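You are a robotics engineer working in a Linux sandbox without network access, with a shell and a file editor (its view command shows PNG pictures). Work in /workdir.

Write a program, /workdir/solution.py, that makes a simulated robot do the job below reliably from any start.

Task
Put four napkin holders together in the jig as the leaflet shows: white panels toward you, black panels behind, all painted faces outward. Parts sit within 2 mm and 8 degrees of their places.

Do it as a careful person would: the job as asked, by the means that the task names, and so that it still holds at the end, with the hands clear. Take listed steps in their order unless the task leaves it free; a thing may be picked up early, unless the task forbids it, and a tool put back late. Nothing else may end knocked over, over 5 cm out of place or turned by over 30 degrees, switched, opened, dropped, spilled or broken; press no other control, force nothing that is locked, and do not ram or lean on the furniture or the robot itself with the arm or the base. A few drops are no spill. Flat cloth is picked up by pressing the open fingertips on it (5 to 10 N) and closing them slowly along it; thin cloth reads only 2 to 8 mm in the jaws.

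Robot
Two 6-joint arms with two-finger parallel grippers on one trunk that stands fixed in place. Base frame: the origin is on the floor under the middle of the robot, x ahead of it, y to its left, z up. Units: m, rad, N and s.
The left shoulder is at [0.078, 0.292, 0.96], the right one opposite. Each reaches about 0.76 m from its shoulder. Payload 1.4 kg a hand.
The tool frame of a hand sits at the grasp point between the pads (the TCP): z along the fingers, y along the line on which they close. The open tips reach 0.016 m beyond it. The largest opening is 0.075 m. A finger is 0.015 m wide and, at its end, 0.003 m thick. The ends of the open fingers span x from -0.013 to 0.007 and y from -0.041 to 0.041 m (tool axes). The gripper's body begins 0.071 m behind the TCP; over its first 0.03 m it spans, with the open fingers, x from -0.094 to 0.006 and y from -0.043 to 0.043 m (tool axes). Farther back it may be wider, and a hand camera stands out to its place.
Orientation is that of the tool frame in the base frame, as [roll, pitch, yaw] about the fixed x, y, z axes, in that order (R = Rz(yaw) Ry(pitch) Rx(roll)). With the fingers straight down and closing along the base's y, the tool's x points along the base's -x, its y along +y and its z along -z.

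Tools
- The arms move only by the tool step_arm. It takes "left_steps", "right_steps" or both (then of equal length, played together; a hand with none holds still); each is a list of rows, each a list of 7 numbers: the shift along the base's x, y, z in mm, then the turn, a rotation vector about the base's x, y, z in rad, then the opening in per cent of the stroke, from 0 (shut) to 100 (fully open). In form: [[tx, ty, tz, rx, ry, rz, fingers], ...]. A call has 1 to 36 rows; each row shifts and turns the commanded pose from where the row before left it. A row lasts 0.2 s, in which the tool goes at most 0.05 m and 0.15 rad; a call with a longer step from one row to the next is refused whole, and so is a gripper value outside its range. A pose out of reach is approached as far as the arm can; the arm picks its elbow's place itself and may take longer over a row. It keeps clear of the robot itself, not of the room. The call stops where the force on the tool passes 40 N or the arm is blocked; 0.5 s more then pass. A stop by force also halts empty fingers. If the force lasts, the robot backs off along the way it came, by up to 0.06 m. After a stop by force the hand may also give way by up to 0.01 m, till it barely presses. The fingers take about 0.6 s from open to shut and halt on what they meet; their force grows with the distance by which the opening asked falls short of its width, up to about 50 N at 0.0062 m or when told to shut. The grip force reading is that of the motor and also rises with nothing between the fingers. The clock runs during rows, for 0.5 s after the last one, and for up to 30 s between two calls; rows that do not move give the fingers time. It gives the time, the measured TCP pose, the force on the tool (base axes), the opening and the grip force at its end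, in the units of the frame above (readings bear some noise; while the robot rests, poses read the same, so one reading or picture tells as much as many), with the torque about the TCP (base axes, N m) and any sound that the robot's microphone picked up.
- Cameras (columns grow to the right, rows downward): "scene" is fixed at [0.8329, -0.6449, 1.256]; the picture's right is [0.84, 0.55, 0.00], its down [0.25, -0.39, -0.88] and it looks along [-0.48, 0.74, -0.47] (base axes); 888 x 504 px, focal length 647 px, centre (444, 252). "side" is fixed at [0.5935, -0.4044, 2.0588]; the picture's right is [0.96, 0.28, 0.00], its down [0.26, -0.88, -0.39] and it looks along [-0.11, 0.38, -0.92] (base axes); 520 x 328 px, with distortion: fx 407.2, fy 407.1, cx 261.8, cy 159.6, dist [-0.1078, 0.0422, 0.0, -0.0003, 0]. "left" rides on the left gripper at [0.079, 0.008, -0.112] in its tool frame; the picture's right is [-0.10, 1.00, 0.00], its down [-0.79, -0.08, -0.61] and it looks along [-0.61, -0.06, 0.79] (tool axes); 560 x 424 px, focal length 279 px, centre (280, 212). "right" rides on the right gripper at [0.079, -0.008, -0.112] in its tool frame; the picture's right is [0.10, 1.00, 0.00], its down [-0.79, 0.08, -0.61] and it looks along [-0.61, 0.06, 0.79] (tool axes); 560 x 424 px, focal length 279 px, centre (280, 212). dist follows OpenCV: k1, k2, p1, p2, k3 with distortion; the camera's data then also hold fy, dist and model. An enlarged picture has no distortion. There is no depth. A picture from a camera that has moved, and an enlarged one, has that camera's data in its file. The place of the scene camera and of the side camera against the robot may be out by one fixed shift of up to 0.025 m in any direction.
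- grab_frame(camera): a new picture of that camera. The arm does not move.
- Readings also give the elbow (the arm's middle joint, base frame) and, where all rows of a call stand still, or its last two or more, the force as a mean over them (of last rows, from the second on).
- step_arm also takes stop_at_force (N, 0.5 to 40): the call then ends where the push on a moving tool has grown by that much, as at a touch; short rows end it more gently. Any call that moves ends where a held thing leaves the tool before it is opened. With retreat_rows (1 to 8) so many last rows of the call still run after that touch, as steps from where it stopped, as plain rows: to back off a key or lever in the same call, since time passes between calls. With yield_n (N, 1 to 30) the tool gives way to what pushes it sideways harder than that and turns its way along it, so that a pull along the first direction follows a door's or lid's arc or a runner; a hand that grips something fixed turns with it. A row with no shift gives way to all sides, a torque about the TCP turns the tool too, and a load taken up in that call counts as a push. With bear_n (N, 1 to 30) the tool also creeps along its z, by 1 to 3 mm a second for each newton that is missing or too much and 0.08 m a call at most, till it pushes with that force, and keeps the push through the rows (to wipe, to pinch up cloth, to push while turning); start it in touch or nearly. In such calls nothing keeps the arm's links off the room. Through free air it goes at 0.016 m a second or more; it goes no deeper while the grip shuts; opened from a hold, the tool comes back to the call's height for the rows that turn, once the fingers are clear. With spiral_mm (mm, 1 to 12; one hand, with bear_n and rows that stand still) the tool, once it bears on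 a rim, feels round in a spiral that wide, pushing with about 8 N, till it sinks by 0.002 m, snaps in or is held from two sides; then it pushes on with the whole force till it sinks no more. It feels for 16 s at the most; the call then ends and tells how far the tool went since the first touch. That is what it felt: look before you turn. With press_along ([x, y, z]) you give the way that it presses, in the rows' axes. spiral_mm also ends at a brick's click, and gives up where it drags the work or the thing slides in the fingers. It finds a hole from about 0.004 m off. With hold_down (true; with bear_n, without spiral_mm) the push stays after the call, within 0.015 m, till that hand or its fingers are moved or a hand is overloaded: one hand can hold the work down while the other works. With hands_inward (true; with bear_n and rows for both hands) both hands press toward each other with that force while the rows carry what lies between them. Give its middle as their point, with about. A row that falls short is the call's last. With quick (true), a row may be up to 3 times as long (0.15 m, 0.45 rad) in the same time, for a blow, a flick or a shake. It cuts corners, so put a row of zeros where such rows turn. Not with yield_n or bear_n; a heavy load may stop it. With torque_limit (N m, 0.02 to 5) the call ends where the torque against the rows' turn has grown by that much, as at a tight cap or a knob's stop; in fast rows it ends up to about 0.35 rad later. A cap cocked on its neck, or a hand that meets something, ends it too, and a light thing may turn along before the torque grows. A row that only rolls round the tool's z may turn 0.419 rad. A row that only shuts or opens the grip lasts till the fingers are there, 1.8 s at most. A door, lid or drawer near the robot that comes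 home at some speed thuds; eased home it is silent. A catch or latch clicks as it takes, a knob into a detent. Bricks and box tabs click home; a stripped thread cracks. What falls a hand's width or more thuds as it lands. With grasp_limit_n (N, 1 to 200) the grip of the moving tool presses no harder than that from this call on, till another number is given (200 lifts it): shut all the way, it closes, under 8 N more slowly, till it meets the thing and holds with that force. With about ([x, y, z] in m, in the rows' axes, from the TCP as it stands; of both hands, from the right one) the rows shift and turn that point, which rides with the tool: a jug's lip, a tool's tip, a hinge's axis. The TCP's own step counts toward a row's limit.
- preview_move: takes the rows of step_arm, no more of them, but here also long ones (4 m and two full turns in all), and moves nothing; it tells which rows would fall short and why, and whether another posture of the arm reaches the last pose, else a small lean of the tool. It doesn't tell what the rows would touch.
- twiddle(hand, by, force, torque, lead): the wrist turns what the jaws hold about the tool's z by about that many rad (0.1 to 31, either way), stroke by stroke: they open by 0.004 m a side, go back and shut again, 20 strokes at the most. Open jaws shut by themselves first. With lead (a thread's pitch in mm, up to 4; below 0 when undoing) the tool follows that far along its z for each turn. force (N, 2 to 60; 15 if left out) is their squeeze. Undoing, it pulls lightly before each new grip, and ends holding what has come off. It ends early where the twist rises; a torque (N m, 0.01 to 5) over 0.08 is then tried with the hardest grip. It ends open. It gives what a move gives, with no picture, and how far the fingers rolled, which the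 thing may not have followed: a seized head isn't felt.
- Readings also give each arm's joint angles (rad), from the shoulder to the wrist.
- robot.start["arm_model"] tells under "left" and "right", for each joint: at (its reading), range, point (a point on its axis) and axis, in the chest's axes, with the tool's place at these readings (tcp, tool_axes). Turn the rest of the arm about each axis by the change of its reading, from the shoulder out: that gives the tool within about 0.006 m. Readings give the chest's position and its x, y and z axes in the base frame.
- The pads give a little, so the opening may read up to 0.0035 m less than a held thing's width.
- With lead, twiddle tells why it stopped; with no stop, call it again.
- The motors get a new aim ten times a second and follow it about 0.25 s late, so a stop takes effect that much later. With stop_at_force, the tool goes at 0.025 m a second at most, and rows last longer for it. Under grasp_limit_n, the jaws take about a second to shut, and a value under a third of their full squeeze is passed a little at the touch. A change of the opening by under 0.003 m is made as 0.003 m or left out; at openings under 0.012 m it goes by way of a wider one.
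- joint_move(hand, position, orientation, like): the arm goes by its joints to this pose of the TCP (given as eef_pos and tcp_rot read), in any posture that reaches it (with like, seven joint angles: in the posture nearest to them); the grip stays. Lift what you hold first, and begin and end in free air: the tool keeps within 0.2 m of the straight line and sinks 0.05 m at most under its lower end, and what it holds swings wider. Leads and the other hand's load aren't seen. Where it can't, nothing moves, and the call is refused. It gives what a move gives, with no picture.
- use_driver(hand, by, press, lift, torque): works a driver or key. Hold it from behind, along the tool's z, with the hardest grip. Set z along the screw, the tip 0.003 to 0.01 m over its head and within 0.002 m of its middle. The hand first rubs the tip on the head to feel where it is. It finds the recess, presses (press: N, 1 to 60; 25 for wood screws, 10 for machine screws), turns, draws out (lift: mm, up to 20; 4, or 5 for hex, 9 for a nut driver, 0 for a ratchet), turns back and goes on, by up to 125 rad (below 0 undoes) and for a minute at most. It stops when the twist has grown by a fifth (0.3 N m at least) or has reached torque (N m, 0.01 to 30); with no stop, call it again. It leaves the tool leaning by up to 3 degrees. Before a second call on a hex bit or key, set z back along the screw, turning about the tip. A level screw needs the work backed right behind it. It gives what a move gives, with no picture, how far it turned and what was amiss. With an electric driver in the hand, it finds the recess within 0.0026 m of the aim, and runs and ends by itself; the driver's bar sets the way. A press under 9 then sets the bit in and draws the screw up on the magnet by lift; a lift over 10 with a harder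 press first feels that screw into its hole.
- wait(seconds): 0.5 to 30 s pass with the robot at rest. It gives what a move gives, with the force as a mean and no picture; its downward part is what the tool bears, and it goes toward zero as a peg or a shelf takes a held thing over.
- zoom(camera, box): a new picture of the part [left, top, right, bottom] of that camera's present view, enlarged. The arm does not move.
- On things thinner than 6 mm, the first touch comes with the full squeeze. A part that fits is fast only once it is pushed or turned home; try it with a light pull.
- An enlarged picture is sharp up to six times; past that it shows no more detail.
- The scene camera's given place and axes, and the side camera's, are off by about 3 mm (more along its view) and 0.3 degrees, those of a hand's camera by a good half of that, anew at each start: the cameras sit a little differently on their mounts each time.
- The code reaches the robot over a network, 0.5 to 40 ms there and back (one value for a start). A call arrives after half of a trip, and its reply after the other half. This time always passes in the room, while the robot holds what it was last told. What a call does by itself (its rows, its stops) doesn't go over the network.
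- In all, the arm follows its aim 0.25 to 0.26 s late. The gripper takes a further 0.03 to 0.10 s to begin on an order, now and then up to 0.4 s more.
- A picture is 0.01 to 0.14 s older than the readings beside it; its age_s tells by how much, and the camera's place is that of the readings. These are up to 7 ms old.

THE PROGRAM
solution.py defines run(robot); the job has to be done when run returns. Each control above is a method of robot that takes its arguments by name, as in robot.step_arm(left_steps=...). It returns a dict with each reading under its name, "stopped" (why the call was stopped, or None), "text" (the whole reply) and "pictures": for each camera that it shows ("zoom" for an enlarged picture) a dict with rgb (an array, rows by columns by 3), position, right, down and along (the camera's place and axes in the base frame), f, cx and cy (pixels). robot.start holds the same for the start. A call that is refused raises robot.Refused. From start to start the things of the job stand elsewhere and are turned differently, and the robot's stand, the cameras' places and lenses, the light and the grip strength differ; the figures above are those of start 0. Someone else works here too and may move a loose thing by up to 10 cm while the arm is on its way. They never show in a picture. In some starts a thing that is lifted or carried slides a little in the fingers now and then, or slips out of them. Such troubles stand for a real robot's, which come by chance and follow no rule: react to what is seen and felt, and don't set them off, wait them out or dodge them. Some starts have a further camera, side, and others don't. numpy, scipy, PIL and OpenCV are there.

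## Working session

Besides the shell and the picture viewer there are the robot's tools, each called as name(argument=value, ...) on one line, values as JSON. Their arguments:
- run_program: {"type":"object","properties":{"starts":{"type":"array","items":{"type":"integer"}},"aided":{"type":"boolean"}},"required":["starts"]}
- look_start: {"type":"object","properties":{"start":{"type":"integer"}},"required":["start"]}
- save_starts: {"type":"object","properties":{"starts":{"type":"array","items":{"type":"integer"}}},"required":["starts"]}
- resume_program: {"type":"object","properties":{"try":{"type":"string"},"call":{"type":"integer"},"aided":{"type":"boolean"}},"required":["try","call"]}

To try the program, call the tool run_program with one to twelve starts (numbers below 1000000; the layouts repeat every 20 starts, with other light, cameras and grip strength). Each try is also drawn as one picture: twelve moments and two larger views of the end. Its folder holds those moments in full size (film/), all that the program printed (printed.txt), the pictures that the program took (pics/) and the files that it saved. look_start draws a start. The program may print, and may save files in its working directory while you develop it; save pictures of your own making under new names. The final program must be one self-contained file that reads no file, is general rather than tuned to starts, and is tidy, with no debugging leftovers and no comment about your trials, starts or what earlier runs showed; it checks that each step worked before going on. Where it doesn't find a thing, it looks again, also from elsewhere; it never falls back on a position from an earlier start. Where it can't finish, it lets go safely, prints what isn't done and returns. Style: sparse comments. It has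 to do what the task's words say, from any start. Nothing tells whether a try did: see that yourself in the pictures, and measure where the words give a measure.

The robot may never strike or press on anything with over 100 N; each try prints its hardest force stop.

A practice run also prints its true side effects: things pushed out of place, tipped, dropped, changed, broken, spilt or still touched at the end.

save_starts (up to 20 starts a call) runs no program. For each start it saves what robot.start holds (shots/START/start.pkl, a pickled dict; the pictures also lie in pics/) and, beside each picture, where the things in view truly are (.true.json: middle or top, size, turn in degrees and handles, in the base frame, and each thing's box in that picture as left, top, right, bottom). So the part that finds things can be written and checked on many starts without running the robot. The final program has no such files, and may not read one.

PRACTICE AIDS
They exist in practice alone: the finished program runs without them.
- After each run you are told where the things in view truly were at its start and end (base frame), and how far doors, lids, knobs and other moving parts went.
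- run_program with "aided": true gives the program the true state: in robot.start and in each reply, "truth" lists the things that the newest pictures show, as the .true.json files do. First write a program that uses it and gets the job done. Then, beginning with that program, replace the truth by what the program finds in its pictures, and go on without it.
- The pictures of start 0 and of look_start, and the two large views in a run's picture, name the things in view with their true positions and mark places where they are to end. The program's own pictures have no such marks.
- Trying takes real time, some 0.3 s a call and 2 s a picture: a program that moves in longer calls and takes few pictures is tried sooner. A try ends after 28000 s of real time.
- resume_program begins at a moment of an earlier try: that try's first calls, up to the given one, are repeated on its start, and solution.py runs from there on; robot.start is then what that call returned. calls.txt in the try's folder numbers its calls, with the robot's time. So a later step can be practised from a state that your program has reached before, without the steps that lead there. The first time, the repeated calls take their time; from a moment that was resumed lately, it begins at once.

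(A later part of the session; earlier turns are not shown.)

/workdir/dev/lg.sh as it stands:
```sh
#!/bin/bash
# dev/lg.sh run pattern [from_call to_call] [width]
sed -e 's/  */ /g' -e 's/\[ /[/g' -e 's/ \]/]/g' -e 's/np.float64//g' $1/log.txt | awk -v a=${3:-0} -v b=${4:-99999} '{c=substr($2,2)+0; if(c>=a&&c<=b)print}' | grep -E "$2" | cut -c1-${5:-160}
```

run_program(starts=[200,201,202,203,204,205,206,207,208,209,211,217])

```text
start 200: the program ran to its end; ended at 1392 s after 795 calls; force stops 0; side effects: none; picture: runs/049_start200/film.png
truly, at the start (base frame, m): white panel middle [0.257, 0.228, 0.783], turned -45.0 degrees; white panel middle [0.291, 0.262, 0.783], turned -45.0 degrees; white panel middle [0.325, 0.296, 0.783], turned -45.0 degrees; white panel middle [0.358, 0.33, 0.783], turned -45.0 degrees; white base middle [0.36, 0.429, 0.743], turned 169.0 degrees; white base middle [0.436, 0.22, 0.759], turned -88.0 degrees; black panel middle [0.582, -0.097, 0.783], turned -45.0 degrees; black panel middle [0.616, -0.063, 0.783], turned -45.0 degrees; black panel middle [0.649, -0.029, 0.783], turned -45.0 degrees; black panel middle [0.683, 0.005, 0.783], turned -45.0 degrees; white base middle [0.533, 0.041, 0.759], turned 179.0 degrees; white base middle [0.547, -0.182, 0.743], turned -30.0 degrees
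truly, at the end (base frame, m): white panel middle [0.444, 0.18, 0.789], turned -45.0 degrees; white panel middle [0.378, 0.115, 0.789], turned -45.0 degrees; white panel middle [0.534, 0.09, 0.789], turned -45.0 degrees; white panel middle [0.47, 0.025, 0.789], turned -45.0 degrees; white base middle [0.458, 0.195, 0.755], turned 135.0 degrees; white base middle [0.392, 0.129, 0.755], turned -45.0 degrees; black panel middle [0.498, 0.053, 0.789], turned 135.0 degrees; black panel middle [0.406, 0.143, 0.789], turned 135.0 degrees; black panel middle [0.563, 0.118, 0.789], turned 135.0 degrees; black panel middle [0.473, 0.209, 0.789], turned 135.0 degrees; white base middle [0.484, 0.039, 0.755], turned 135.0 degrees; white base middle [0.548, 0.104, 0.755], turned -45.0 degrees
DONE
cpu 132 setbacks: []

start 201: the program ran to its end; ended at 984 s after 578 calls; force stops 0; side effects: none; picture: runs/049_start201/film.png
truly, at the start (base frame, m): white panel middle [0.393, -0.07, 0.783], turned -90.0 degrees; white panel middle [0.441, -0.07, 0.783], turned -90.0 degrees; white panel middle [0.489, -0.07, 0.783], turned -90.0 degrees; white panel middle [0.537, -0.07, 0.783], turned -90.0 degrees; white base middle [0.411, -0.213, 0.759], turned 137.0 degrees; white base middle [0.588, -0.099, 0.743], turned 98.0 degrees; black panel middle [0.392, -0.53, 0.783], turned -90.0 degrees; black panel middle [0.44, -0.53, 0.783], turned -90.0 degrees; black panel middle [0.488, -0.53, 0.783], turned -90.0 degrees; black panel middle [0.536, -0.53, 0.783], turned -90.0 degrees; white base middle [0.311, -0.54, 0.743], turned -110.0 degrees; white base middle [0.512, -0.364, 0.759], turned -156.0 degrees
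truly, at the end (base frame, m): white panel middle [0.492, -0.236, 0.789], turned -90.0 degrees; white panel middle [0.491, -0.364, 0.789], turned -90.0 degrees; white panel middle [0.399, -0.236, 0.789], turned -90.0 degrees; white panel middle [0.398, -0.365, 0.789], turned -90.0 degrees; white base middle [0.419, -0.365, 0.755], turned 90.0 degrees; white base middle [0.511, -0.364, 0.755], turned -90.0 degrees; black panel middle [0.439, -0.365, 0.789], turned 90.0 degrees; black panel middle [0.44, -0.236, 0.789], turned 90.0 degrees; black panel middle [0.531, -0.364, 0.789], turned 90.0 degrees; black panel middle [0.532, -0.236, 0.789], turned 90.0 degrees; white base middle [0.511, -0.236, 0.755], turned 90.0 degrees; white base middle [0.419, -0.236, 0.755], turned -90.0 degrees
DONE
cpu 123 setbacks: []

start 202: the program ran to its end; ended at 1442 s after 721 calls; force stops 0; side effects: none; picture: runs/049_start202/film.png
truly, at the start (base frame, m): white panel middle [0.257, 0.158, 0.783], turned -45.0 degrees; white panel middle [0.291, 0.192, 0.783], turned -45.0 degrees; white panel middle [0.324, 0.226, 0.783], turned -45.0 degrees; white panel middle [0.358, 0.26, 0.783], turned -45.0 degrees; white base middle [0.437, 0.162, 0.759], turned -116.0 degrees; white base middle [0.354, 0.347, 0.743], turned -23.0 degrees; black panel middle [0.582, -0.168, 0.783], turned -45.0 degrees; black panel middle [0.616, -0.134, 0.783], turned -45.0 degrees; black panel middle [0.65, -0.1, 0.783], turned -45.0 degrees; black panel middle [0.683, -0.066, 0.783], turned -45.0 degrees; white base middle [0.559, -0.26, 0.743], turned -125.0 degrees; white base middle [0.72, -0.305, 0.756], turned -87.0 degrees; leaflet middle [0.688, 0.185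, 0.873], turned -52.0 degrees
truly, at the end (base frame, m): white panel middle [0.257, 0.158, 0.783], turned -45.0 degrees; white panel middle [0.291, 0.192, 0.783], turned -45.0 degrees; white panel middle [0.324, 0.226, 0.783], turned -45.0 degrees; white panel middle [0.358, 0.26, 0.783], turned -45.0 degrees; white base middle [0.392, 0.058, 0.755], turned 135.0 degrees; white base middle [0.458, 0.124, 0.755], turned -45.0 degrees; black panel middle [0.582, -0.168, 0.783], turned -45.0 degrees; black panel middle [0.616, -0.134, 0.783], turned -45.0 degrees; black panel middle [0.65, -0.1, 0.783], turned -45.0 degrees; black panel middle [0.683, -0.066, 0.783], turned -45.0 degrees; white base middle [0.483, -0.032, 0.755], turned 135.0 degrees; white base middle [0.748, -0.307, 0.743], turned -136.0 degrees
GAVE UP a base part lies out of reach
cpu 347 setbacks: ['c718 a base part lies out of reach']

start 203: the program ran to its end; ended at 1363 s after 789 calls; force stops 0; side effects: none; picture: runs/049_start203/film.png
truly, at the start (base frame, m): white panel middle [0.257, 0.158, 0.783], turned -45.0 degrees; white panel middle [0.291, 0.192, 0.783], turned -45.0 degrees; white panel middle [0.325, 0.226, 0.783], turned -45.0 degrees; white panel middle [0.358, 0.26, 0.783], turned -45.0 degrees; white base middle [0.307, 0.026, 0.753], turned 76.0 degrees; white base middle [0.284, 0.385, 0.751], turned 110.0 degrees; black panel middle [0.582, -0.168, 0.783], turned -45.0 degrees; black panel middle [0.616, -0.134, 0.783], turned -45.0 degrees; black panel middle [0.649, -0.1, 0.783], turned -45.0 degrees; black panel middle [0.683, -0.066, 0.783], turned -45.0 degrees; white base middle [0.472, -0.026, 0.759], turned 69.0 degrees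; white base middle [0.495, -0.204, 0.743], turned 119.0 degrees; leaflet middle [0.663, 0.278, 0.873], turned -29.0 degrees
truly, at the end (base frame, m): white panel middle [0.444, 0.109, 0.789], turned -45.0 degrees; white panel middle [0.535, 0.019, 0.789], turned -45.0 degrees; white panel middle [0.379, 0.044, 0.789], turned -45.0 degrees; white panel middle [0.469, -0.047, 0.789], turned -45.0 degrees; white base middle [0.458, 0.123, 0.755], turned 135.0 degrees; white base middle [0.549, 0.033, 0.755], turned -45.0 degrees; black panel middle [0.498, -0.018, 0.789], turned 135.0 degrees; black panel middle [0.407, 0.073, 0.789], turned 135.0 degrees; black panel middle [0.564, 0.048, 0.789], turned 135.0 degrees; black panel middle [0.473, 0.138, 0.789], turned 135.0 degrees; white base middle [0.393, 0.058, 0.755], turned 135.0 degrees; white base middle [0.483, -0.032, 0.755], turned -45.0 degrees
DONE
cpu 136 setbacks: []

start 204: the program ran to its end; ended at 1288 s after 728 calls; force stops 0; side effects: none; picture: runs/049_start204/film.png
truly, at the start (base frame, m): white panel middle [0.257, 0.158, 0.783], turned -45.0 degrees; white panel middle [0.291, 0.192, 0.783], turned -45.0 degrees; white panel middle [0.325, 0.226, 0.783], turned -45.0 degrees; white panel middle [0.358, 0.26, 0.783], turned -45.0 degrees; white base middle [0.375, 0.072, 0.759], turned -50.0 degrees; white base middle [0.315, 0.405, 0.743], turned -137.0 degrees; black panel middle [0.582, -0.168, 0.783], turned -45.0 degrees; black panel middle [0.616, -0.134, 0.783], turned -45.0 degrees; black panel middle [0.649, -0.1, 0.783], turned -45.0 degrees; black panel middle [0.683, -0.066, 0.783], turned -45.0 degrees; white base middle [0.505, -0.035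, 0.758], turned 169.0 degrees; white base middle [0.549, -0.263, 0.743], turned 103.0 degrees
truly, at the end (base frame, m): white panel middle [0.444, 0.109, 0.789], turned -45.0 degrees; white panel middle [0.535, 0.019, 0.789], turned -45.0 degrees; white panel middle [0.378, 0.044, 0.789], turned -45.0 degrees; white panel middle [0.468, -0.046, 0.789], turned -45.0 degrees; white base middle [0.393, 0.058, 0.755], turned -45.0 degrees; white base middle [0.458, 0.124, 0.755], turned 135.0 degrees; black panel middle [0.498, -0.017, 0.789], turned 134.0 degrees; black panel middle [0.407, 0.073, 0.789], turned 135.0 degrees; black panel middle [0.563, 0.047, 0.789], turned 135.0 degrees; black panel middle [0.473, 0.138, 0.789], turned 135.0 degrees; white base middle [0.483, -0.032, 0.755], turned 134.0 degrees; white base middle [0.549, 0.033, 0.755], turned 135.0 degrees
DONE
cpu 128 setbacks: []

start 205: the program ran to its end; ended at 1451 s after 829 calls; force stops 0; side effects: none; picture: runs/049_start205/film.png
truly, at the start (base frame, m): white panel middle [0.221, 0.193, 0.783], turned -45.0 degrees; white panel middle [0.255, 0.227, 0.783], turned -45.0 degrees; white panel middle [0.289, 0.261, 0.783], turned -45.0 degrees; white panel middle [0.323, 0.295, 0.783], turned -45.0 degrees; white base middle [0.314, 0.396, 0.743], turned 119.0 degrees; white base middle [0.202, 0.379, 0.758], turned -46.0 degrees; black panel middle [0.546, -0.132, 0.783], turned -45.0 degrees; black panel middle [0.58, -0.098, 0.783], turned -45.0 degrees; black panel middle [0.614, -0.064, 0.783], turned -45.0 degrees; black panel middle [0.648, -0.031, 0.783], turned -45.0 degrees; white base middle [0.483, 0.052, 0.759], turned 167.0 degrees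; white base middle [0.501, -0.219, 0.743], turned 51.0 degrees; leaflet middle [0.694, 0.184, 0.873], turned -55.0 degrees
truly, at the end (base frame, m): white panel middle [0.433, -0.01, 0.789], turned -45.0 degrees; white panel middle [0.407, 0.146, 0.789], turned -45.0 degrees; white panel middle [0.498, 0.055, 0.789], turned -45.0 degrees; white panel middle [0.343, 0.079, 0.789], turned -45.0 degrees; white base middle [0.357, 0.093, 0.755], turned -45.0 degrees; white base middle [0.513, 0.069, 0.755], turned -45.0 degrees; black panel middle [0.462, 0.019, 0.789], turned 135.0 degrees; black panel middle [0.372, 0.108, 0.789], turned 135.0 degrees; black panel middle [0.527, 0.084, 0.789], turned 135.0 degrees; black panel middle [0.436, 0.174, 0.789], turned 135.0 degrees; white base middle [0.421, 0.159, 0.755], turned 135.0 degrees; white base middle [0.448, 0.004, 0.755], turned -45.0 degrees
DONE
cpu 153 setbacks: []

start 206: the program ran to its end; ended at 399 s after 205 calls; force stops 0; side effects: none; picture: runs/049_start206/film.png
truly, at the start (base frame, m): white panel middle [0.257, 0.158, 0.783], turned -45.0 degrees; white panel middle [0.291, 0.192, 0.783], turned -45.0 degrees; white panel middle [0.324, 0.226, 0.783], turned -45.0 degrees; white panel middle [0.358, 0.26, 0.783], turned -45.0 degrees; white base middle [0.277, 0.419, 0.743], turned 151.0 degrees; white base middle [0.237, 0.344, 0.758], turned -46.0 degrees; black panel middle [0.582, -0.168, 0.783], turned -45.0 degrees; black panel middle [0.616, -0.134, 0.783], turned -45.0 degrees; black panel middle [0.65, -0.1, 0.783], turned -45.0 degrees; black panel middle [0.683, -0.066, 0.783], turned -45.0 degrees; white base middle [0.667, -0.249, 0.756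], turned 142.0 degrees; white base middle [0.487, -0.169, 0.743], turned -145.0 degrees; leaflet middle [0.566, 0.269, 0.873], turned -51.0 degrees
truly, at the end (base frame, m): white panel middle [0.257, 0.158, 0.783], turned -45.0 degrees; white panel middle [0.291, 0.192, 0.783], turned -45.0 degrees; white panel middle [0.324, 0.226, 0.783], turned -45.0 degrees; white panel middle [0.358, 0.26, 0.783], turned -45.0 degrees; white base middle [0.484, -0.032, 0.755], turned 135.0 degrees; white base middle [0.392, 0.058, 0.755], turned -45.0 degrees; black panel middle [0.583, -0.167, 0.783], turned -45.0 degrees; black panel middle [0.616, -0.134, 0.783], turned -45.0 degrees; black panel middle [0.65, -0.1, 0.783], turned -45.0 degrees; black panel middle [0.683, -0.066, 0.783], turned -45.0 degrees; white base middle [0.457, 0.123, 0.755], turned -45.0 degrees; white base middle [0.487, -0.169, 0.743], turned -145.0 degrees; leaflet middle [0.566, 0.269, 0.873], turned -51.0 degrees
GAVE UP a base part lies out of reach
cpu 359 setbacks: ['c41 the right arm is held back', 'c204 a base part lies out of reach', 'c204 a base part lies out of reach', 'c204 a base part lies out of reach', 'c204 a base part lies out of reach', 'c204 a base part lies out of reach', 'c204 a base part lies out of reach', 'c204 a base part lies out of reach', 'c204 a base part lies out of reach', 'c204 a base part lies out of reach', 'c204 a base part lies out of reach', 'c204 a base part lies out of reach', 'c204 a base part lies out of reach', 'c204 a base part lies out of reach', 'c204 a base part lies out of reach', 'c204 a base part lies out of reach', 'c204 a base part lies out of reach', 'c204 a base part lies out of reach']

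start 207: the program ran to its end; ended at 1347 s after 758 calls; force stops 0; side effects: none; picture: runs/049_start207/film.png
truly, at the start (base frame, m): white panel middle [0.393, -0.07, 0.783], turned -90.0 degrees; white panel middle [0.441, -0.07, 0.783], turned -90.0 degrees; white panel middle [0.489, -0.07, 0.783], turned -90.0 degrees; white panel middle [0.537, -0.07, 0.783], turned -90.0 degrees; white base middle [0.602, 0.063, 0.743], turned -111.0 degrees; white base middle [0.511, 0.075, 0.758], turned -92.0 degrees; black panel middle [0.392, -0.53, 0.783], turned -90.0 degrees; black panel middle [0.44, -0.53, 0.783], turned -90.0 degrees; black panel middle [0.488, -0.53, 0.783], turned -90.0 degrees; black panel middle [0.536, -0.53, 0.783], turned -90.0 degrees; white base middle [0.415, -0.758, 0.751], turned -91.0 degrees; white base middle [0.59, -0.693, 0.751], turned -169.0 degrees
truly, at the end (base frame, m): white panel middle [0.491, -0.237, 0.789], turned -90.0 degrees; white panel middle [0.492, -0.364, 0.789], turned -90.0 degrees; white panel middle [0.399, -0.236, 0.789], turned -90.0 degrees; white panel middle [0.399, -0.364, 0.789], turned -90.0 degrees; white base middle [0.511, -0.364, 0.755], turned -90.0 degrees; white base middle [0.42, -0.236, 0.755], turned -90.0 degrees; black panel middle [0.44, -0.363, 0.789], turned 90.0 degrees; black panel middle [0.44, -0.235, 0.789], turned 90.0 degrees; black panel middle [0.532, -0.364, 0.789], turned 90.0 degrees; black panel middle [0.531, -0.237, 0.789], turned 90.0 degrees; white base middle [0.511, -0.236, 0.755], turned 90.0 degrees; white base middle [0.419, -0.364, 0.755], turned 90.0 degrees
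DONE
cpu 190 setbacks: []

start 208: the program ran to its end; ended at 1450 s after 751 calls; force stops 0; side effects: none; picture: runs/049_start208/film.png
truly, at the start (base frame, m): white panel middle [0.221, 0.193, 0.783], turned -45.0 degrees; white panel middle [0.255, 0.227, 0.783], turned -45.0 degrees; white panel middle [0.289, 0.261, 0.783], turned -45.0 degrees; white panel middle [0.323, 0.295, 0.783], turned -45.0 degrees; white base middle [0.307, 0.067, 0.757], turned -162.0 degrees; white base middle [0.302, 0.396, 0.743], turned -46.0 degrees; black panel middle [0.546, -0.132, 0.783], turned -45.0 degrees; black panel middle [0.58, -0.098, 0.783], turned -45.0 degrees; black panel middle [0.614, -0.064, 0.783], turned -45.0 degrees; black panel middle [0.648, -0.031, 0.783], turned -45.0 degrees; white base middle [0.443, 0.033, 0.759], turned 170.0 degrees; white base middle [0.731, -0.105, 0.757], turned -145.0 degrees; leaflet middle [0.591, 0.261, 0.873], turned -50.0 degrees
truly, at the end (base frame, m): white panel middle [0.433, -0.011, 0.789], turned -45.0 degrees; white panel middle [0.408, 0.145, 0.789], turned -45.0 degrees; white panel middle [0.499, 0.054, 0.789], turned -45.0 degrees; white panel middle [0.343, 0.079, 0.789], turned -45.0 degrees; white base middle [0.357, 0.093, 0.755], turned 135.0 degrees; white base middle [0.448, 0.003, 0.755], turned -45.0 degrees; black panel middle [0.462, 0.018, 0.789], turned 135.0 degrees; black panel middle [0.372, 0.108, 0.789], turned 135.0 degrees; black panel middle [0.528, 0.083, 0.789], turned 135.0 degrees; black panel middle [0.437, 0.173, 0.789], turned 135.0 degrees; white base middle [0.423, 0.159, 0.755], turned 135.0 degrees; white base middle [0.513, 0.069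, 0.755], turned 135.0 degrees; leaflet middle [0.591, 0.261, 0.873], turned -50.0 degrees
DONE
cpu 134 setbacks: ['c158 a base part is no longer where it was']

start 209: the program ran to its end; ended at 1887 s after 870 calls; force stops 0; side effects: none; picture: runs/049_start209/film.png
truly, at the start (base frame, m): white panel middle [0.257, 0.158, 0.783], turned -45.0 degrees; white panel middle [0.291, 0.192, 0.783], turned -45.0 degrees; white panel middle [0.325, 0.226, 0.783], turned -45.0 degrees; white panel middle [0.358, 0.26, 0.783], turned -45.0 degrees; white base middle [0.329, 0.384, 0.743], turned -72.0 degrees; white base middle [0.397, 0.09, 0.759], turned 140.0 degrees; black panel middle [0.582, -0.168, 0.783], turned -45.0 degrees; black panel middle [0.616, -0.134, 0.783], turned -45.0 degrees; black panel middle [0.649, -0.1, 0.783], turned -45.0 degrees; black panel middle [0.683, -0.066, 0.783], turned -45.0 degrees; white base middle [0.598, -0.015, 0.759], turned -125.0 degrees; white base middle [0.44, -0.157, 0.743], turned 51.0 degrees; leaflet middle [0.668, 0.261, 0.873], turned -48.0 degrees
truly, at the end (base frame, m): white panel middle [0.443, 0.108, 0.789], turned -45.0 degrees; white panel middle [0.379, 0.044, 0.789], turned -45.0 degrees; white panel middle [0.535, 0.019, 0.789], turned -45.0 degrees; white panel middle [0.469, -0.046, 0.789], turned -45.0 degrees; white base middle [0.458, 0.123, 0.755], turned -45.0 degrees; white base middle [0.393, 0.058, 0.755], turned 135.0 degrees; black panel middle [0.497, -0.018, 0.789], turned 135.0 degrees; black panel middle [0.407, 0.073, 0.789], turned 135.0 degrees; black panel middle [0.563, 0.047, 0.789], turned 135.0 degrees; black panel middle [0.472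, 0.137, 0.789], turned 135.0 degrees; white base middle [0.548, 0.033, 0.755], turned 135.0 degrees; white base middle [0.483, -0.032, 0.755], turned -45.0 degrees
DONE
cpu 363 setbacks: ['c204 a base part is no longer where it was', 'c500 the black part is not to be made out in the hand']

start 211: the program ran to its end; ended at 1413 s after 693 calls; force stops 0; side effects: none; picture: runs/049_start211/film.png
truly, at the start (base frame, m): white panel middle [0.257, 0.158, 0.783], turned -45.0 degrees; white panel middle [0.291, 0.192, 0.783], turned -45.0 degrees; white panel middle [0.324, 0.226, 0.783], turned -45.0 degrees; white panel middle [0.358, 0.26, 0.783], turned -45.0 degrees; white base middle [0.506, 0.185, 0.743], turned 138.0 degrees; white base middle [0.316, 0.363, 0.752], turned -131.0 degrees; black panel middle [0.582, -0.168, 0.783], turned -45.0 degrees; black panel middle [0.616, -0.134, 0.783], turned -45.0 degrees; black panel middle [0.65, -0.1, 0.783], turned -45.0 degrees; black panel middle [0.683, -0.066, 0.783], turned -45.0 degrees; white base middle [0.78, -0.207, 0.754], turned -141.0 degrees; white base middle [0.497, -0.1, 0.759], turned -140.0 degrees; leaflet middle [0.64, 0.308, 0.873], turned -49.0 degrees
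truly, at the end (base frame, m): white panel middle [0.444, 0.11, 0.789], turned -45.0 degrees; white panel middle [0.535, 0.019, 0.789], turned -45.0 degrees; white panel middle [0.379, 0.044, 0.789], turned -45.0 degrees; white panel middle [0.47, -0.046, 0.789], turned -45.0 degrees; white base middle [0.549, 0.033, 0.755], turned 135.0 degrees; white base middle [0.458, 0.123, 0.755], turned 135.0 degrees; black panel middle [0.498, -0.017, 0.789], turned 135.0 degrees; black panel middle [0.407, 0.073, 0.789], turned 135.0 degrees; black panel middle [0.563, 0.048, 0.789], turned 135.0 degrees; black panel middle [0.472, 0.138, 0.789], turned 135.0 degrees; white base middle [0.483, -0.032, 0.755], turned -45.0 degrees; white base middle [0.393, 0.058, 0.755], turned 135.0 degrees; leaflet middle [0.64, 0.308, 0.873], turned -49.0 degrees
DONE
cpu 174 setbacks: []

start 217: the program ran to its end; ended at 1570 s after 835 calls; force stops 0; side effects: none; picture: runs/049_start217/film.png
truly, at the start (base frame, m): white panel middle [0.221, 0.264, 0.783], turned -45.0 degrees; white panel middle [0.255, 0.298, 0.783], turned -45.0 degrees; white panel middle [0.289, 0.332, 0.783], turned -45.0 degrees; white panel middle [0.323, 0.366, 0.783], turned -45.0 degrees; white base middle [0.239, 0.13, 0.743], turned 40.0 degrees; white base middle [0.322, 0.462, 0.743], turned 145.0 degrees; black panel middle [0.546, -0.062, 0.783], turned -45.0 degrees; black panel middle [0.58, -0.028, 0.783], turned -45.0 degrees; black panel middle [0.614, 0.006, 0.783], turned -45.0 degrees; black panel middle [0.648, 0.04, 0.783], turned -45.0 degrees; white base middle [0.525, -0.134, 0.743], turned 107.0 degrees; white base middle [0.723, -0.132, 0.756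], turned 61.0 degrees; leaflet middle [0.702, 0.256, 0.873], turned -39.0 degrees
truly, at the end (base frame, m): white panel middle [0.433, 0.059, 0.789], turned -45.0 degrees; white panel middle [0.409, 0.216, 0.789], turned -45.0 degrees; white panel middle [0.499, 0.125, 0.789], turned -45.0 degrees; white panel middle [0.343, 0.15, 0.789], turned -45.0 degrees; white base middle [0.448, 0.073, 0.755], turned -45.0 degrees; white base middle [0.423, 0.23, 0.755], turned 135.0 degrees; black panel middle [0.462, 0.088, 0.789], turned 135.0 degrees; black panel middle [0.372, 0.179, 0.789], turned 135.0 degrees; black panel middle [0.528, 0.154, 0.789], turned 135.0 degrees; black panel middle [0.437, 0.244, 0.789], turned 135.0 degrees; white base middle [0.357, 0.164, 0.755], turned -45.0 degrees; white base middle [0.513, 0.139, 0.755], turned -45.0 degrees
DONE
cpu 142 setbacks: ['c106 a base part is no longer where it was', 'c163 a base part is no longer where it was', 'c203 a base part is no longer where it was']
```

```bash
cd /workdir; dev/lg.sh runs/049_start206 "CHOOSE|GRIP|HOLD|FINAL|SETBACK|LAY_DOWN|STOP|STROKE" 0 204 190 | head -30; echo; dev/lg.sh runs/049_start202 "CHOOSE|SETBACK|STOP|STROKE" 100 800 175 | cut -c1-175 | head -50
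```

```text
 80.0 c26 CHOOSE base [164.35 -139.87 6.69 0.82 1.52 80.31] [(-59.4), (-35.9), (-37.8), (-59.4)] ('right', array([-1.81, 0. , 11.91, 0. , 173.5 , 0.]), array([0.56]))
 100.5 c41 SETBACK the right arm is held back
 102.2 c42 CHOOSE base [-399.55 127.06 5.42 0.01 0. 15.87] [(42.7), (-35.0), (-37.6), (-59.1)] ('left', array([-3.01, 0. , 12.44, 0. , 154. , 0.]), array([0.93]))
 125.0 c55 GRIP err [0.31 0.02 0.66 0.27 0.14 -0.03]
 130.7 c60 HOLD left [-2.89 -0.12 12.56 0. 154.04 0.39] [inf 0.48 inf 0.28]
 165.1 c81 FINAL err [0.3 0.66 0.3 -0.09 -0. -0.05]
 165.1 c81 CHOOSE base [-374.75 46.2 20.47 0. -0. -1.58] [(40.9), (-35.9), (-38.3)] ('left', array([-4. , 2.5 , 7.66, -0. , 179.45, -14.12]), array([21.65]))
 182.5 c94 GRIP err [-0.71 0.85 -0.46 0.18 0.21 0.13]
 186.6 c98 HOLD left [-4.41 1.67 7.86 0.16 -179.35 14.5] [inf inf inf]
 186.6 c98 LAY_DOWN left 
 209.0 c108 CHOOSE base [-421.03 165.28 5.5 -0. -0. 149.95] [(40.4), (-35.9), (-59.6)] ('left', array([-3.6 , 0. , 12.31, 0. , 167. , 0.]), array([0.44]))
 216.6 c117 GRIP err [0.07 0.43 -0.34 0.01 -0.35 0.18]
 220.8 c121 HOLD left [-3.33 -0.07 11.85 -0.19 167.11 0.02] [0.2 inf 0.18]
 257.6 c143 FINAL err [0.14 -0.46 0.48 -0.03 -0.11 0.01]
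 257.6 c143 CHOOSE base [348.76 -69.57 18.42 0.49 10.69 6.81] [(40.0), (-35.9)] ('right', array([23.51, -1.75, 10.12, -8.93, 127.75, 4.36]), array([24.14]))
 283.6 c159 GRIP err [0.59 0.28 1.12 -0.08 0.02 0.03]
 287.6 c163 HOLD right [23.79 -0.1 11.9 1.93 125.74 0.07] [inf inf]
 287.6 c163 LAY_DOWN right 
 310.4 c173 CHOOSE base [-90.19 -160.14 5.5 0. -0. 179.89] [(40.7), (-59.6)] ('left', array([3.6 , -0. , 12.31, -178.84, 0. , 20.38]), array([0.43]))
 335.7 c184 GRIP err [0.27 -0.52 -0.29 -0.24 0.11 0.03]
 340.0 c188 HOLD left [3.55 0.1 11.79 -178.66 0.03 20.02] [0.2 inf]
 362.4 c204 FINAL err [0.58 -0.53 0.15 -0.1 -0.16 0.01]
 362.4 c204 CHOOSE base [164.89 -142.34 2.22 -0.04 0.16 79.59] [(40.4)] None
 362.4 c204 SETBACK a base part lies out of reach
 362.4 c204 CHOOSE base [164.89 -142.34 2.22 -0.04 0.16 79.59] [(48.1)] None
 362.4 c204 SETBACK a base part lies out of reach
 362.4 c204 CHOOSE base [164.89 -142.34 2.22 -0.04 0.16 79.59] [(51.6)] None
 362.4 c204 SETBACK a base part lies out of reach
 362.4 c204 CHOOSE base [164.89 -142.34 2.22 -0.04 0.16 79.59] [(52.7)] None
 362.4 c204 SETBACK a base part lies out of reach

 191.9 c110 CHOOSE base [-293.95 130.3 6.86 1.16 1.15 21.81] [(40.7), (-39.2)] ('left', array([29.81, 0. , 11.91, -0. , -173.5 , -0.]), array([20.78]))
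 236.9 c141 CHOOSE base [-299.65 165.87 5.5 -0. 0. 135.12] [(40.4), (-59.6)] ('left', array([-1.81, 0. , 11.91, 0. , 173.5 , 0.]), array([0.4]))
 279.8 c177 CHOOSE base [424.5 -71.82 18.9 17.4 6.55 137.86] [(40.9)] None
 279.8 c177 STROKE right push [452.45 -132.29 16.68 68.42 144.7 55.44] [-35.59 32.21 0.] to [404.3 -43.94 18.5 -13.13 -8.22 115.25]
 329.2 c201 CHOOSE base [433.15 -40.63 15.88 15.34 12.09 103.48] [(44.3)] None
 329.2 c201 STROKE right push [470.01 -74.57 16.86 74.76 135.19 47.56] [-46.38 -12.38 0.] to [415.56 -40.17 20.4 0. 0. 67.86]
 368.0 c223 CHOOSE base [431.98 -41.89 16.25 16.95 12.88 102.31] [(47.4)] None
 368.0 c223 STROKE right push [386.54 -23.93 29.45 -99.96 76.96 21.95] [62.08 15.56 -0.] to [454.33 -44.98 13.93 5.24 9.24 55.04]
 414.1 c250 CHOOSE base [443.55 -38.81 7.95 2.23 3.8 90.81] [(54.9)] None
 414.1 c250 STROKE right push [440.25 -106.23 15.05 89.29 128.67 51.2] [-0.37 24. -0.] to [443.32 -22.82 7.01 2.85 2.89 90.71]
 447.5 c271 CHOOSE base [446.33 -18.64 5.43 0. -0.01 91.01] [(47.3)] None
 447.5 c271 STROKE right draw [425.31 -51.61 22.6 -122.56 61.29 -0.66] [25.7 -145.75 0.] to [470.64 -156.51 5.5 0. 0. 91.01]
 488.2 c287 CHOOSE base [444.62 -17.14 5.39 0.02 -0.02 90.37] [(50.0)] None
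 488.2 c287 STROKE right draw [423.73 -50.39 22.6 -121.49 61.76 2.05] [25.7 -145.75 0.] to [468.93 -155.01 5.5 0. -0. 90.37]
 527.0 c306 CHOOSE base [444.24 -15.13 5.4 0.01 -0.01 90.08] [(50.5)] None
 527.0 c306 STROKE right draw [423.09 -47.69 22.76 -125.49 59.22 0.12] [25.7 -145.75 0.] to [468.55 -153.01 5.5 0. 0. 90.08]
 569.1 c325 CHOOSE base [445.92 -13.06 5.53 -0. -0.01 89.41] [(42.7)] None
 569.1 c325 STROKE right draw [424.73 -46.43 22.68 -121.87 59.71 3.29] [25.7 -145.75 0.] to [470.23 -150.93 5.5 0. -0. 89.41]
 618.2 c341 CHOOSE base [448.7 -9.56 5.39 -0.01 0. 89.76] [(49.3)] None
 618.2 c341 STROKE right draw [426.7 -41.63 22.58 -122.98 62.59 -3.19] [25.7 -145.75 0.] to [473.01 -147.43 5.5 0. 0. 89.76]
 660.3 c357 CHOOSE base [448.09 -10.31 5.52 -0. 0. 88.83] [(43.4)] None
 660.3 c357 STROKE right draw [425.44 -42.74 22.44 -121.3 60.97 -2.74] [25.7 -145.75 0.] to [472.4 -148.18 5.5 -0. -0. 88.83]
 699.7 c376 CHOOSE base [449.06 -5.15 5.55 0.01 -0.01 89.04] [(83.5)] None
 699.7 c376 STROKE right draw [426.15 -37.79 22.23 -119.79 60.85 -3.78] [13.89 -78.78 0.] to [461.56 -76.05 5.5 0. 0. 89.04]
 729.2 c388 CHOOSE base [449.74 -6.56 5.55 0. -0.01 88.99] [(40.7)] None
 729.2 c388 STROKE right draw [426.92 -38.9 22.4 -118.84 63.96 -3.68] [25.7 -145.75 0.] to [474.05 -144.43 5.5 -0. 0. 88.99]
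 764.8 c406 CHOOSE base [449.59 -5.11 5.4 0.01 -0.02 89.11] [(60.5)] None
 764.8 c406 STROKE right draw [427.31 -38.19 22.23 -121.64 58.18 -0.93] [25.7 -145.75 0.] to [473.9 -142.98 5.5 -0. 0. 89.11]
 805.3 c422 CHOOSE base [450.57 -5.63 5.61 -0.02 -0.02 88.87] [(87.2)] None
 805.3 c422 STROKE right draw [427.82 -39.04 22.12 -121.28 55.19 -1.84] [25.7 -145.75 0.] to [474.88 -143.51 5.5 -0. -0. 88.87]
 847.9 c440 CHOOSE base [449.71 -6.76 5.6 -0.01 0. 89.03] [(65.6)] None
 847.9 c440 STROKE right draw [426.86 -39.21 22.39 -120.5 61.16 -3.92] [25.7 -145.75 0.] to [474.02 -144.64 5.5 -0. 0. 89.03]
 883.0 c454 CHOOSE base [450.66 -5.42 5.56 0.02 -0.02 89.61] [(55.8)] None
 883.0 c454 STROKE right draw [428.83 -38.86 22.4 -119.99 59.86 0.48] [-6.25 -35.45 0.] to [445.8 -32.99 5.5 0. -0. 89.61]
 911.2 c471 CHOOSE base [451.65 -5.38 5.53 -0. -0.02 89.48] [(46.7)] None
 911.2 c471 STROKE right draw [429.17 -38.29 22.28 -121.82 58.12 -2.93] [25.7 -145.75 0.] to [475.96 -143.25 5.5 0. 0. 89.48]
 943.3 c484 CHOOSE base [451.39 -8.21 5.4 0.02 -0.02 90.5] [(125.2)] None
 943.3 c484 STROKE right draw [429.55 -40.86 22.38 -122.97 59.85 -3.36] [-6.25 -35.45 0.] to [446.53 -35.78 5.5 -0. 0. 90.5]
 966.5 c496 CHOOSE base [446.67 -6.58 5.6 0.01 -0.01 89.92] [(46.7)] None
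 966.5 c496 STROKE right draw [425.37 -40.05 22.62 -123.3 56.7 1.5] [25.7 -145.75 0.] to [470.98 -144.46 5.5 0. 0. 89.92]
1003.2 c511 CHOOSE base [449.82 -4.18 5.6 -0.02 -0.03 89.69] [(45.2)] None
1003.2 c511 STROKE right draw [427.83 -37.03 22.56 -119.14 63.58 -1.17] [25.7 -145.75 0.] to [474.13 -142.05 5.5 -0. 0. 89.69]
1049.9 c531 CHOOSE base [450.36 -3.33 5.44 -0.01 -0.02 89.79] [(81.8)] None
1049.9 c531 STROKE right draw [428.84 -36.12 22.62 -125.23 57.09 -0.29] [-6.25 -35.45 0.] to [445.49 -30.9 5.5 0. -0. 89.79]
1082.1 c548 CHOOSE base [449.2 -1.94 5.56 0.01 -0.02 89.47] [(108.1)] None
1082.1 c548 STROKE right draw [425.72 -33.93 22.06 -118.42 63.59 -8.19] [25.7 -145.75 0.] to [473.51 -139.82 5.5 -0. -0. 89.47]
1114.4 c560 CHOOSE base [450.15 -1.72 5.53 0.01 -0.01 89.48] [(124.8)] None
1114.4 c560 STROKE right draw [426.28 -33.89 21.75 -115.95 64.16 -9.18] [6.25 -35.45 0.] to [455.01 -29.3 5.5 0. -0. 89.48]
1140.4 c571 CHOOSE base [450.59 -2.07 7.19 -2.16 -0.17 89.38] [(70.1)] None
1140.4 c571 STROKE right draw [426.7 -34.13 23.68 -118.8 61.25 -9.64] [-6.25 -35.45 0.] to [445.72 -29.64 5.5 0. 0. 89.38]
```

```bash
cd /workdir && dev/lg.sh runs/049_start209 "CHOOSE|SETBACK|STOP|STROKE" 0 560 160 | head -40; echo; dev/lg.sh runs/049_start217 "CHOOSE|SETBACK|STOP|STROKE|HOLD" 60 260 160; echo;  dev/lg.sh runs/049_start208 "CHOOSE|SETBACK|STOP|STROKE|HOLD" 100 200 160
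```

```text
 60.5 c22 CHOOSE base [-82.85 -20.88 21.44 0.01 0.02 4.57] [(-179.6), (-79.2), (-59.5), (-59.3)] ('left', array([-3.6 , 0. , 12.31, 0. , 167. , 0.]), array([0.3
 105.2 c53 CHOOSE base [133.15 47.18 21.6 0.03 -0.03 100.19] [(-79.7), (-59.5), (-59.3)] None
 105.2 c53 STROKE left push [132.33 109.92 26.91 -124.36 85.52 -28.29] [11.33 -62.99 -0.] to [128.94 -0.93 21.5 -0. -0. 72.43]
 183.4 c79 CHOOSE base [-338.63 138.35 5.53 0.01 -0.01 153.25] [(-59.4), (-59.1), (45.8)] ('left', array([3.6 , -0. , 12.31, -178.84, 0. , 20.38]), array([0.64]
 238.4 c113 CHOOSE base [122.1 -164.64 5.4 0.84 0.42 96.22] [(-59.3), (40.1)] ('right', array([-5.34, 0. , 12.49, 0. , 160.5 , 0.]), array([0.68]))
 294.1 c150 CHOOSE base [146.13 -7.44 23.78 10.64 19.68 86.56] [(40.4)] None
 294.1 c150 STROKE left push [139.7 53.57 24.06 -108.54 105.12 -34.14] [-2.06 -83.97 0.] to [145.73 -83.4 22.96 -2.76 -2.79 90.7]
 349.8 c158 CHOOSE base [134.4 -17.2 36.28 26.17 26.41 87.27] [(40.9)] None
 349.8 c158 STROKE left push [131.14 46.06 34.52 -109.74 99.5 -53.25] [0.19 -84. 0.] to [125.67 -91.16 21.62 3.36 -1.51 76.88]
 426.3 c188 CHOOSE base [145.42 -7.25 16.94 21.51 22.89 87.51] [(43.3)] None
 426.3 c188 STROKE right push [139.1 53.07 23.72 -58.29 133.24 23.12] [-0.28 -64. 0.] to [146.36 -63.2 22.96 -2.74 -2.83 91.94]
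 474.0 c204 SETBACK a base part is no longer where it was
 485.2 c209 CHOOSE base [145.14 -7.96 16.23 22.15 21.13 88.16] [(48.1)] None
 485.2 c209 STROKE left push [143.99 52.73 19.75 -103.8 101.43 -29.18] [-0.08 -48. -0.] to [141.88 -47.04 23.72 -1.04 -1.23 81.44]
 560.1 c231 CHOOSE base [144.69 -50.14 18.2 20.64 24.27 86.71] [(-33.5)] ('right', array([-55.51, 1.9 , 9.03, 8.48, 121.27, -4.75]), array([26.48]))
 571.9 c236 CHOOSE base [145.65 -47.72 15.98 22.18 21.92 87.98] [(60.2)] None
 571.9 c236 STROKE left push [131.47 11.23 27.78 -98.29 105.65 -8.16] [-0.05 -36. -0.] to [147.88 -74.49 23.09 -2.84 -3.33 99.15]
 646.2 c264 CHOOSE base [144.93 -82.15 16.62 22.54 21.42 88.11] [(54.3)] None
 646.2 c264 STROKE right push [147.89 -144.65 21.63 5.96 175.18 22.68] [0.04 24. 0.] to [145.08 -66.17 22.96 -2.79 -2.74 88.91]
 692.8 c283 CHOOSE base [145.18 -65.32 16.23 22.29 21.92 88.19] [(41.7)] None
 692.8 c283 STROKE left push [138.37 -4.17 22.71 -111.21 108.76 -28.86] [0.04 -24. -0.] to [145.33 -81.3 22.96 -2.75 -2.8 91.04]
 752.6 c306 CHOOSE base [147.75 -83.59 17.89 12.16 9.93 90.01] [(-37.3)] ('right', array([-52.07, 0. , 11.7 , 0. , 141. , 0.]), array([22.69]))
 764.4 c311 CHOOSE base [145.26 -83.39 16.18 22.06 22.01 88.02] [(44.6)] None
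 764.4 c311 STROKE left push [153.07 -21.49 17.6 -104.1 111.13 -37.69] [-0.02 -84. -0.] to [126.71 -148.3 5.5 0. -0. 59.42]
 825.0 c331 CHOOSE base [133.98 -159.57 6.8 2.03 0.72 77.7] [(-39.1)] ('right', array([-10.07, 0. , 11.7 , 0. , 141. , 0.]), array([20.85]))
 860.8 c355 CHOOSE base [59.87 -159.78 5.5 -0. -0. 0.05] [(-58.7)] ('left', array([-11.41, 0. , 11.01, 0. , 134.5 , 0.]), array([1.29]))
 911.7 c386 CHOOSE black [230. 72. 11.5 0. 0. 0.] [(166.4), (70.7), (-6.4), (-101.3)] ('left', array([-38., 0., 57., 0., 120., 0.]), array([42.66]))
1060.3 c457 CHOOSE black [230. 24. 11.5 0. 0. 0.] [(166.2), (70.5), (-6.4)] ('left', array([-38., 0., 57., 0., 120., 0.]), array([41.65]))
1168.7 c500 SETBACK the black part is not to be made out in the hand
1279.2 c543 CHOOSE white [-230. -72. 11.5 0. 0. 0.] [(-3.9), (-1.7), (2.9), (7.7)] ('left', array([26. , 0. , 57. , 0. , 172.5, 0.]), array([3.25]))

 145.7 c73 HOLD right [-0.11 0. 10.36 -179.99 -0.03 0.06] [inf inf inf]
 167.7 c85 CHOOSE base [-0.69 -159.08 5.5 0. 0. 0.2] [(-35.0), (5.0), (-59.7)] ('left', array([-1.81, 0. , 11.91, 0. , 173.5 , 0.]), array([0.35]))
 199.6 c106 STOP stopped in row 5 (left hand): the held thing left the tool; the commanded pose is now the measured one
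 199.6 c106 SETBACK a base part is no longer where it was
 207.3 c110 CHOOSE base [-1. -157.59 5.56 0.01 -0. -0.2] [(-38.5), (-38.3), (-59.5)] ('left', array([-3.6 , 0. , 12.31, 0. , 167. , 0.]), array([0.49]))
 226.7 c126 HOLD left [-3.19 0.06 11.74 0.35 167.22 -0.29] [0.23 0.16 0.17]
 247.0 c141 CHOOSE base [-120.31 -155.36 13.49 -0.01 -0.01 84.96] [(-38.9), (-38.9)] ('left', array([43.81, 0. , 11.91, -0. , -173.5 , -0.]), array([21.06]))
 263.8 c159 HOLD left [44.07 0.23 11.71 2.28 -173.97 1.22] [inf inf]
 276.1 c163 STOP stopped in row 8 (left hand): the held thing left the tool; the commanded pose is now the measured one
 276.1 c163 SETBACK a base part is no longer where it was
 280.7 c167 CHOOSE base [-416.85 166.34 7.42 2.2 -2.1 166.25] [(-37.8), (-59.4)] ('left', array([-4. , 0. , 11.3, 0. , 180. , 0.]), array([0.63]))
 294.2 c179 HOLD left [-4.23 0.01 10.64 -0.11 -179.78 -0.28] [1.06 0.32]
 326.5 c197 CHOOSE base [-122.14 -154.78 7.94 0. -0. 84.88] [(-38.9)] ('left', array([43.81, 0. , 11.91, -0. , -173.5 , -0.]), array([21.09]))
 338.9 c203 SETBACK a base part is no longer where it was
 371.7 c215 CHOOSE base [402.7 2.2 20.49 -13.72 -6.63 105.52] [(-37.9)] ('right', array([-49.64, 0. , 9.03, 0. , 121.5 , 0.]), array([22.14]))
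 395.1 c235 HOLD right [-38.57 -0.01 7.58 -0.02 122.62 0.14] [inf]
 420.3 c247 CHOOSE base [120.36 -135. 5.5 0. -0. 14.98] [(-59.4)] ('left', array([-8.6 , 0. , 12.18, 0. , 147.5 , 0.]), array([0.6]))

 221.0 c119 CHOOSE base [341.89 76.81 18.9 15.98 19.93 77.85] [(-34.9)] ('right', array([-49.51, 1.9 , 9.03, 8.48, 121.27, -4.75]), array([25.13]))
 257.6 c141 HOLD right [-49.85 -0.63 7.62 0.42 124.05 0.86] [inf]
 278.2 c150 CHOOSE base [119.72 -136.12 5.5 -0. 0. 15.17] [(-59.4)] ('left', array([-7.01, 0. , 12.44, 0. , 154. , 0.]), array([0.62]))
 302.3 c158 SETBACK a base part is no longer where it was
 322.8 c164 CHOOSE base [65.03 -171.93 5.51 0. 0. 19.65] [(-59.3)] ('left', array([-7.01, 0. , 12.44, 0. , 154. , 0.]), array([0.73]))
 351.4 c179 HOLD left [-7.54 -0.11 11.95 0.02 153.72 -0.23] [0.18]
 375.3 c197 CHOOSE black [230. 72. 11.5 0. 0. 0.] [(166.2), (88.8), (-7.1), (-102.9)] ('left', array([-13., 0., 57., 0., 120., 0.]), array([41.13]))
```

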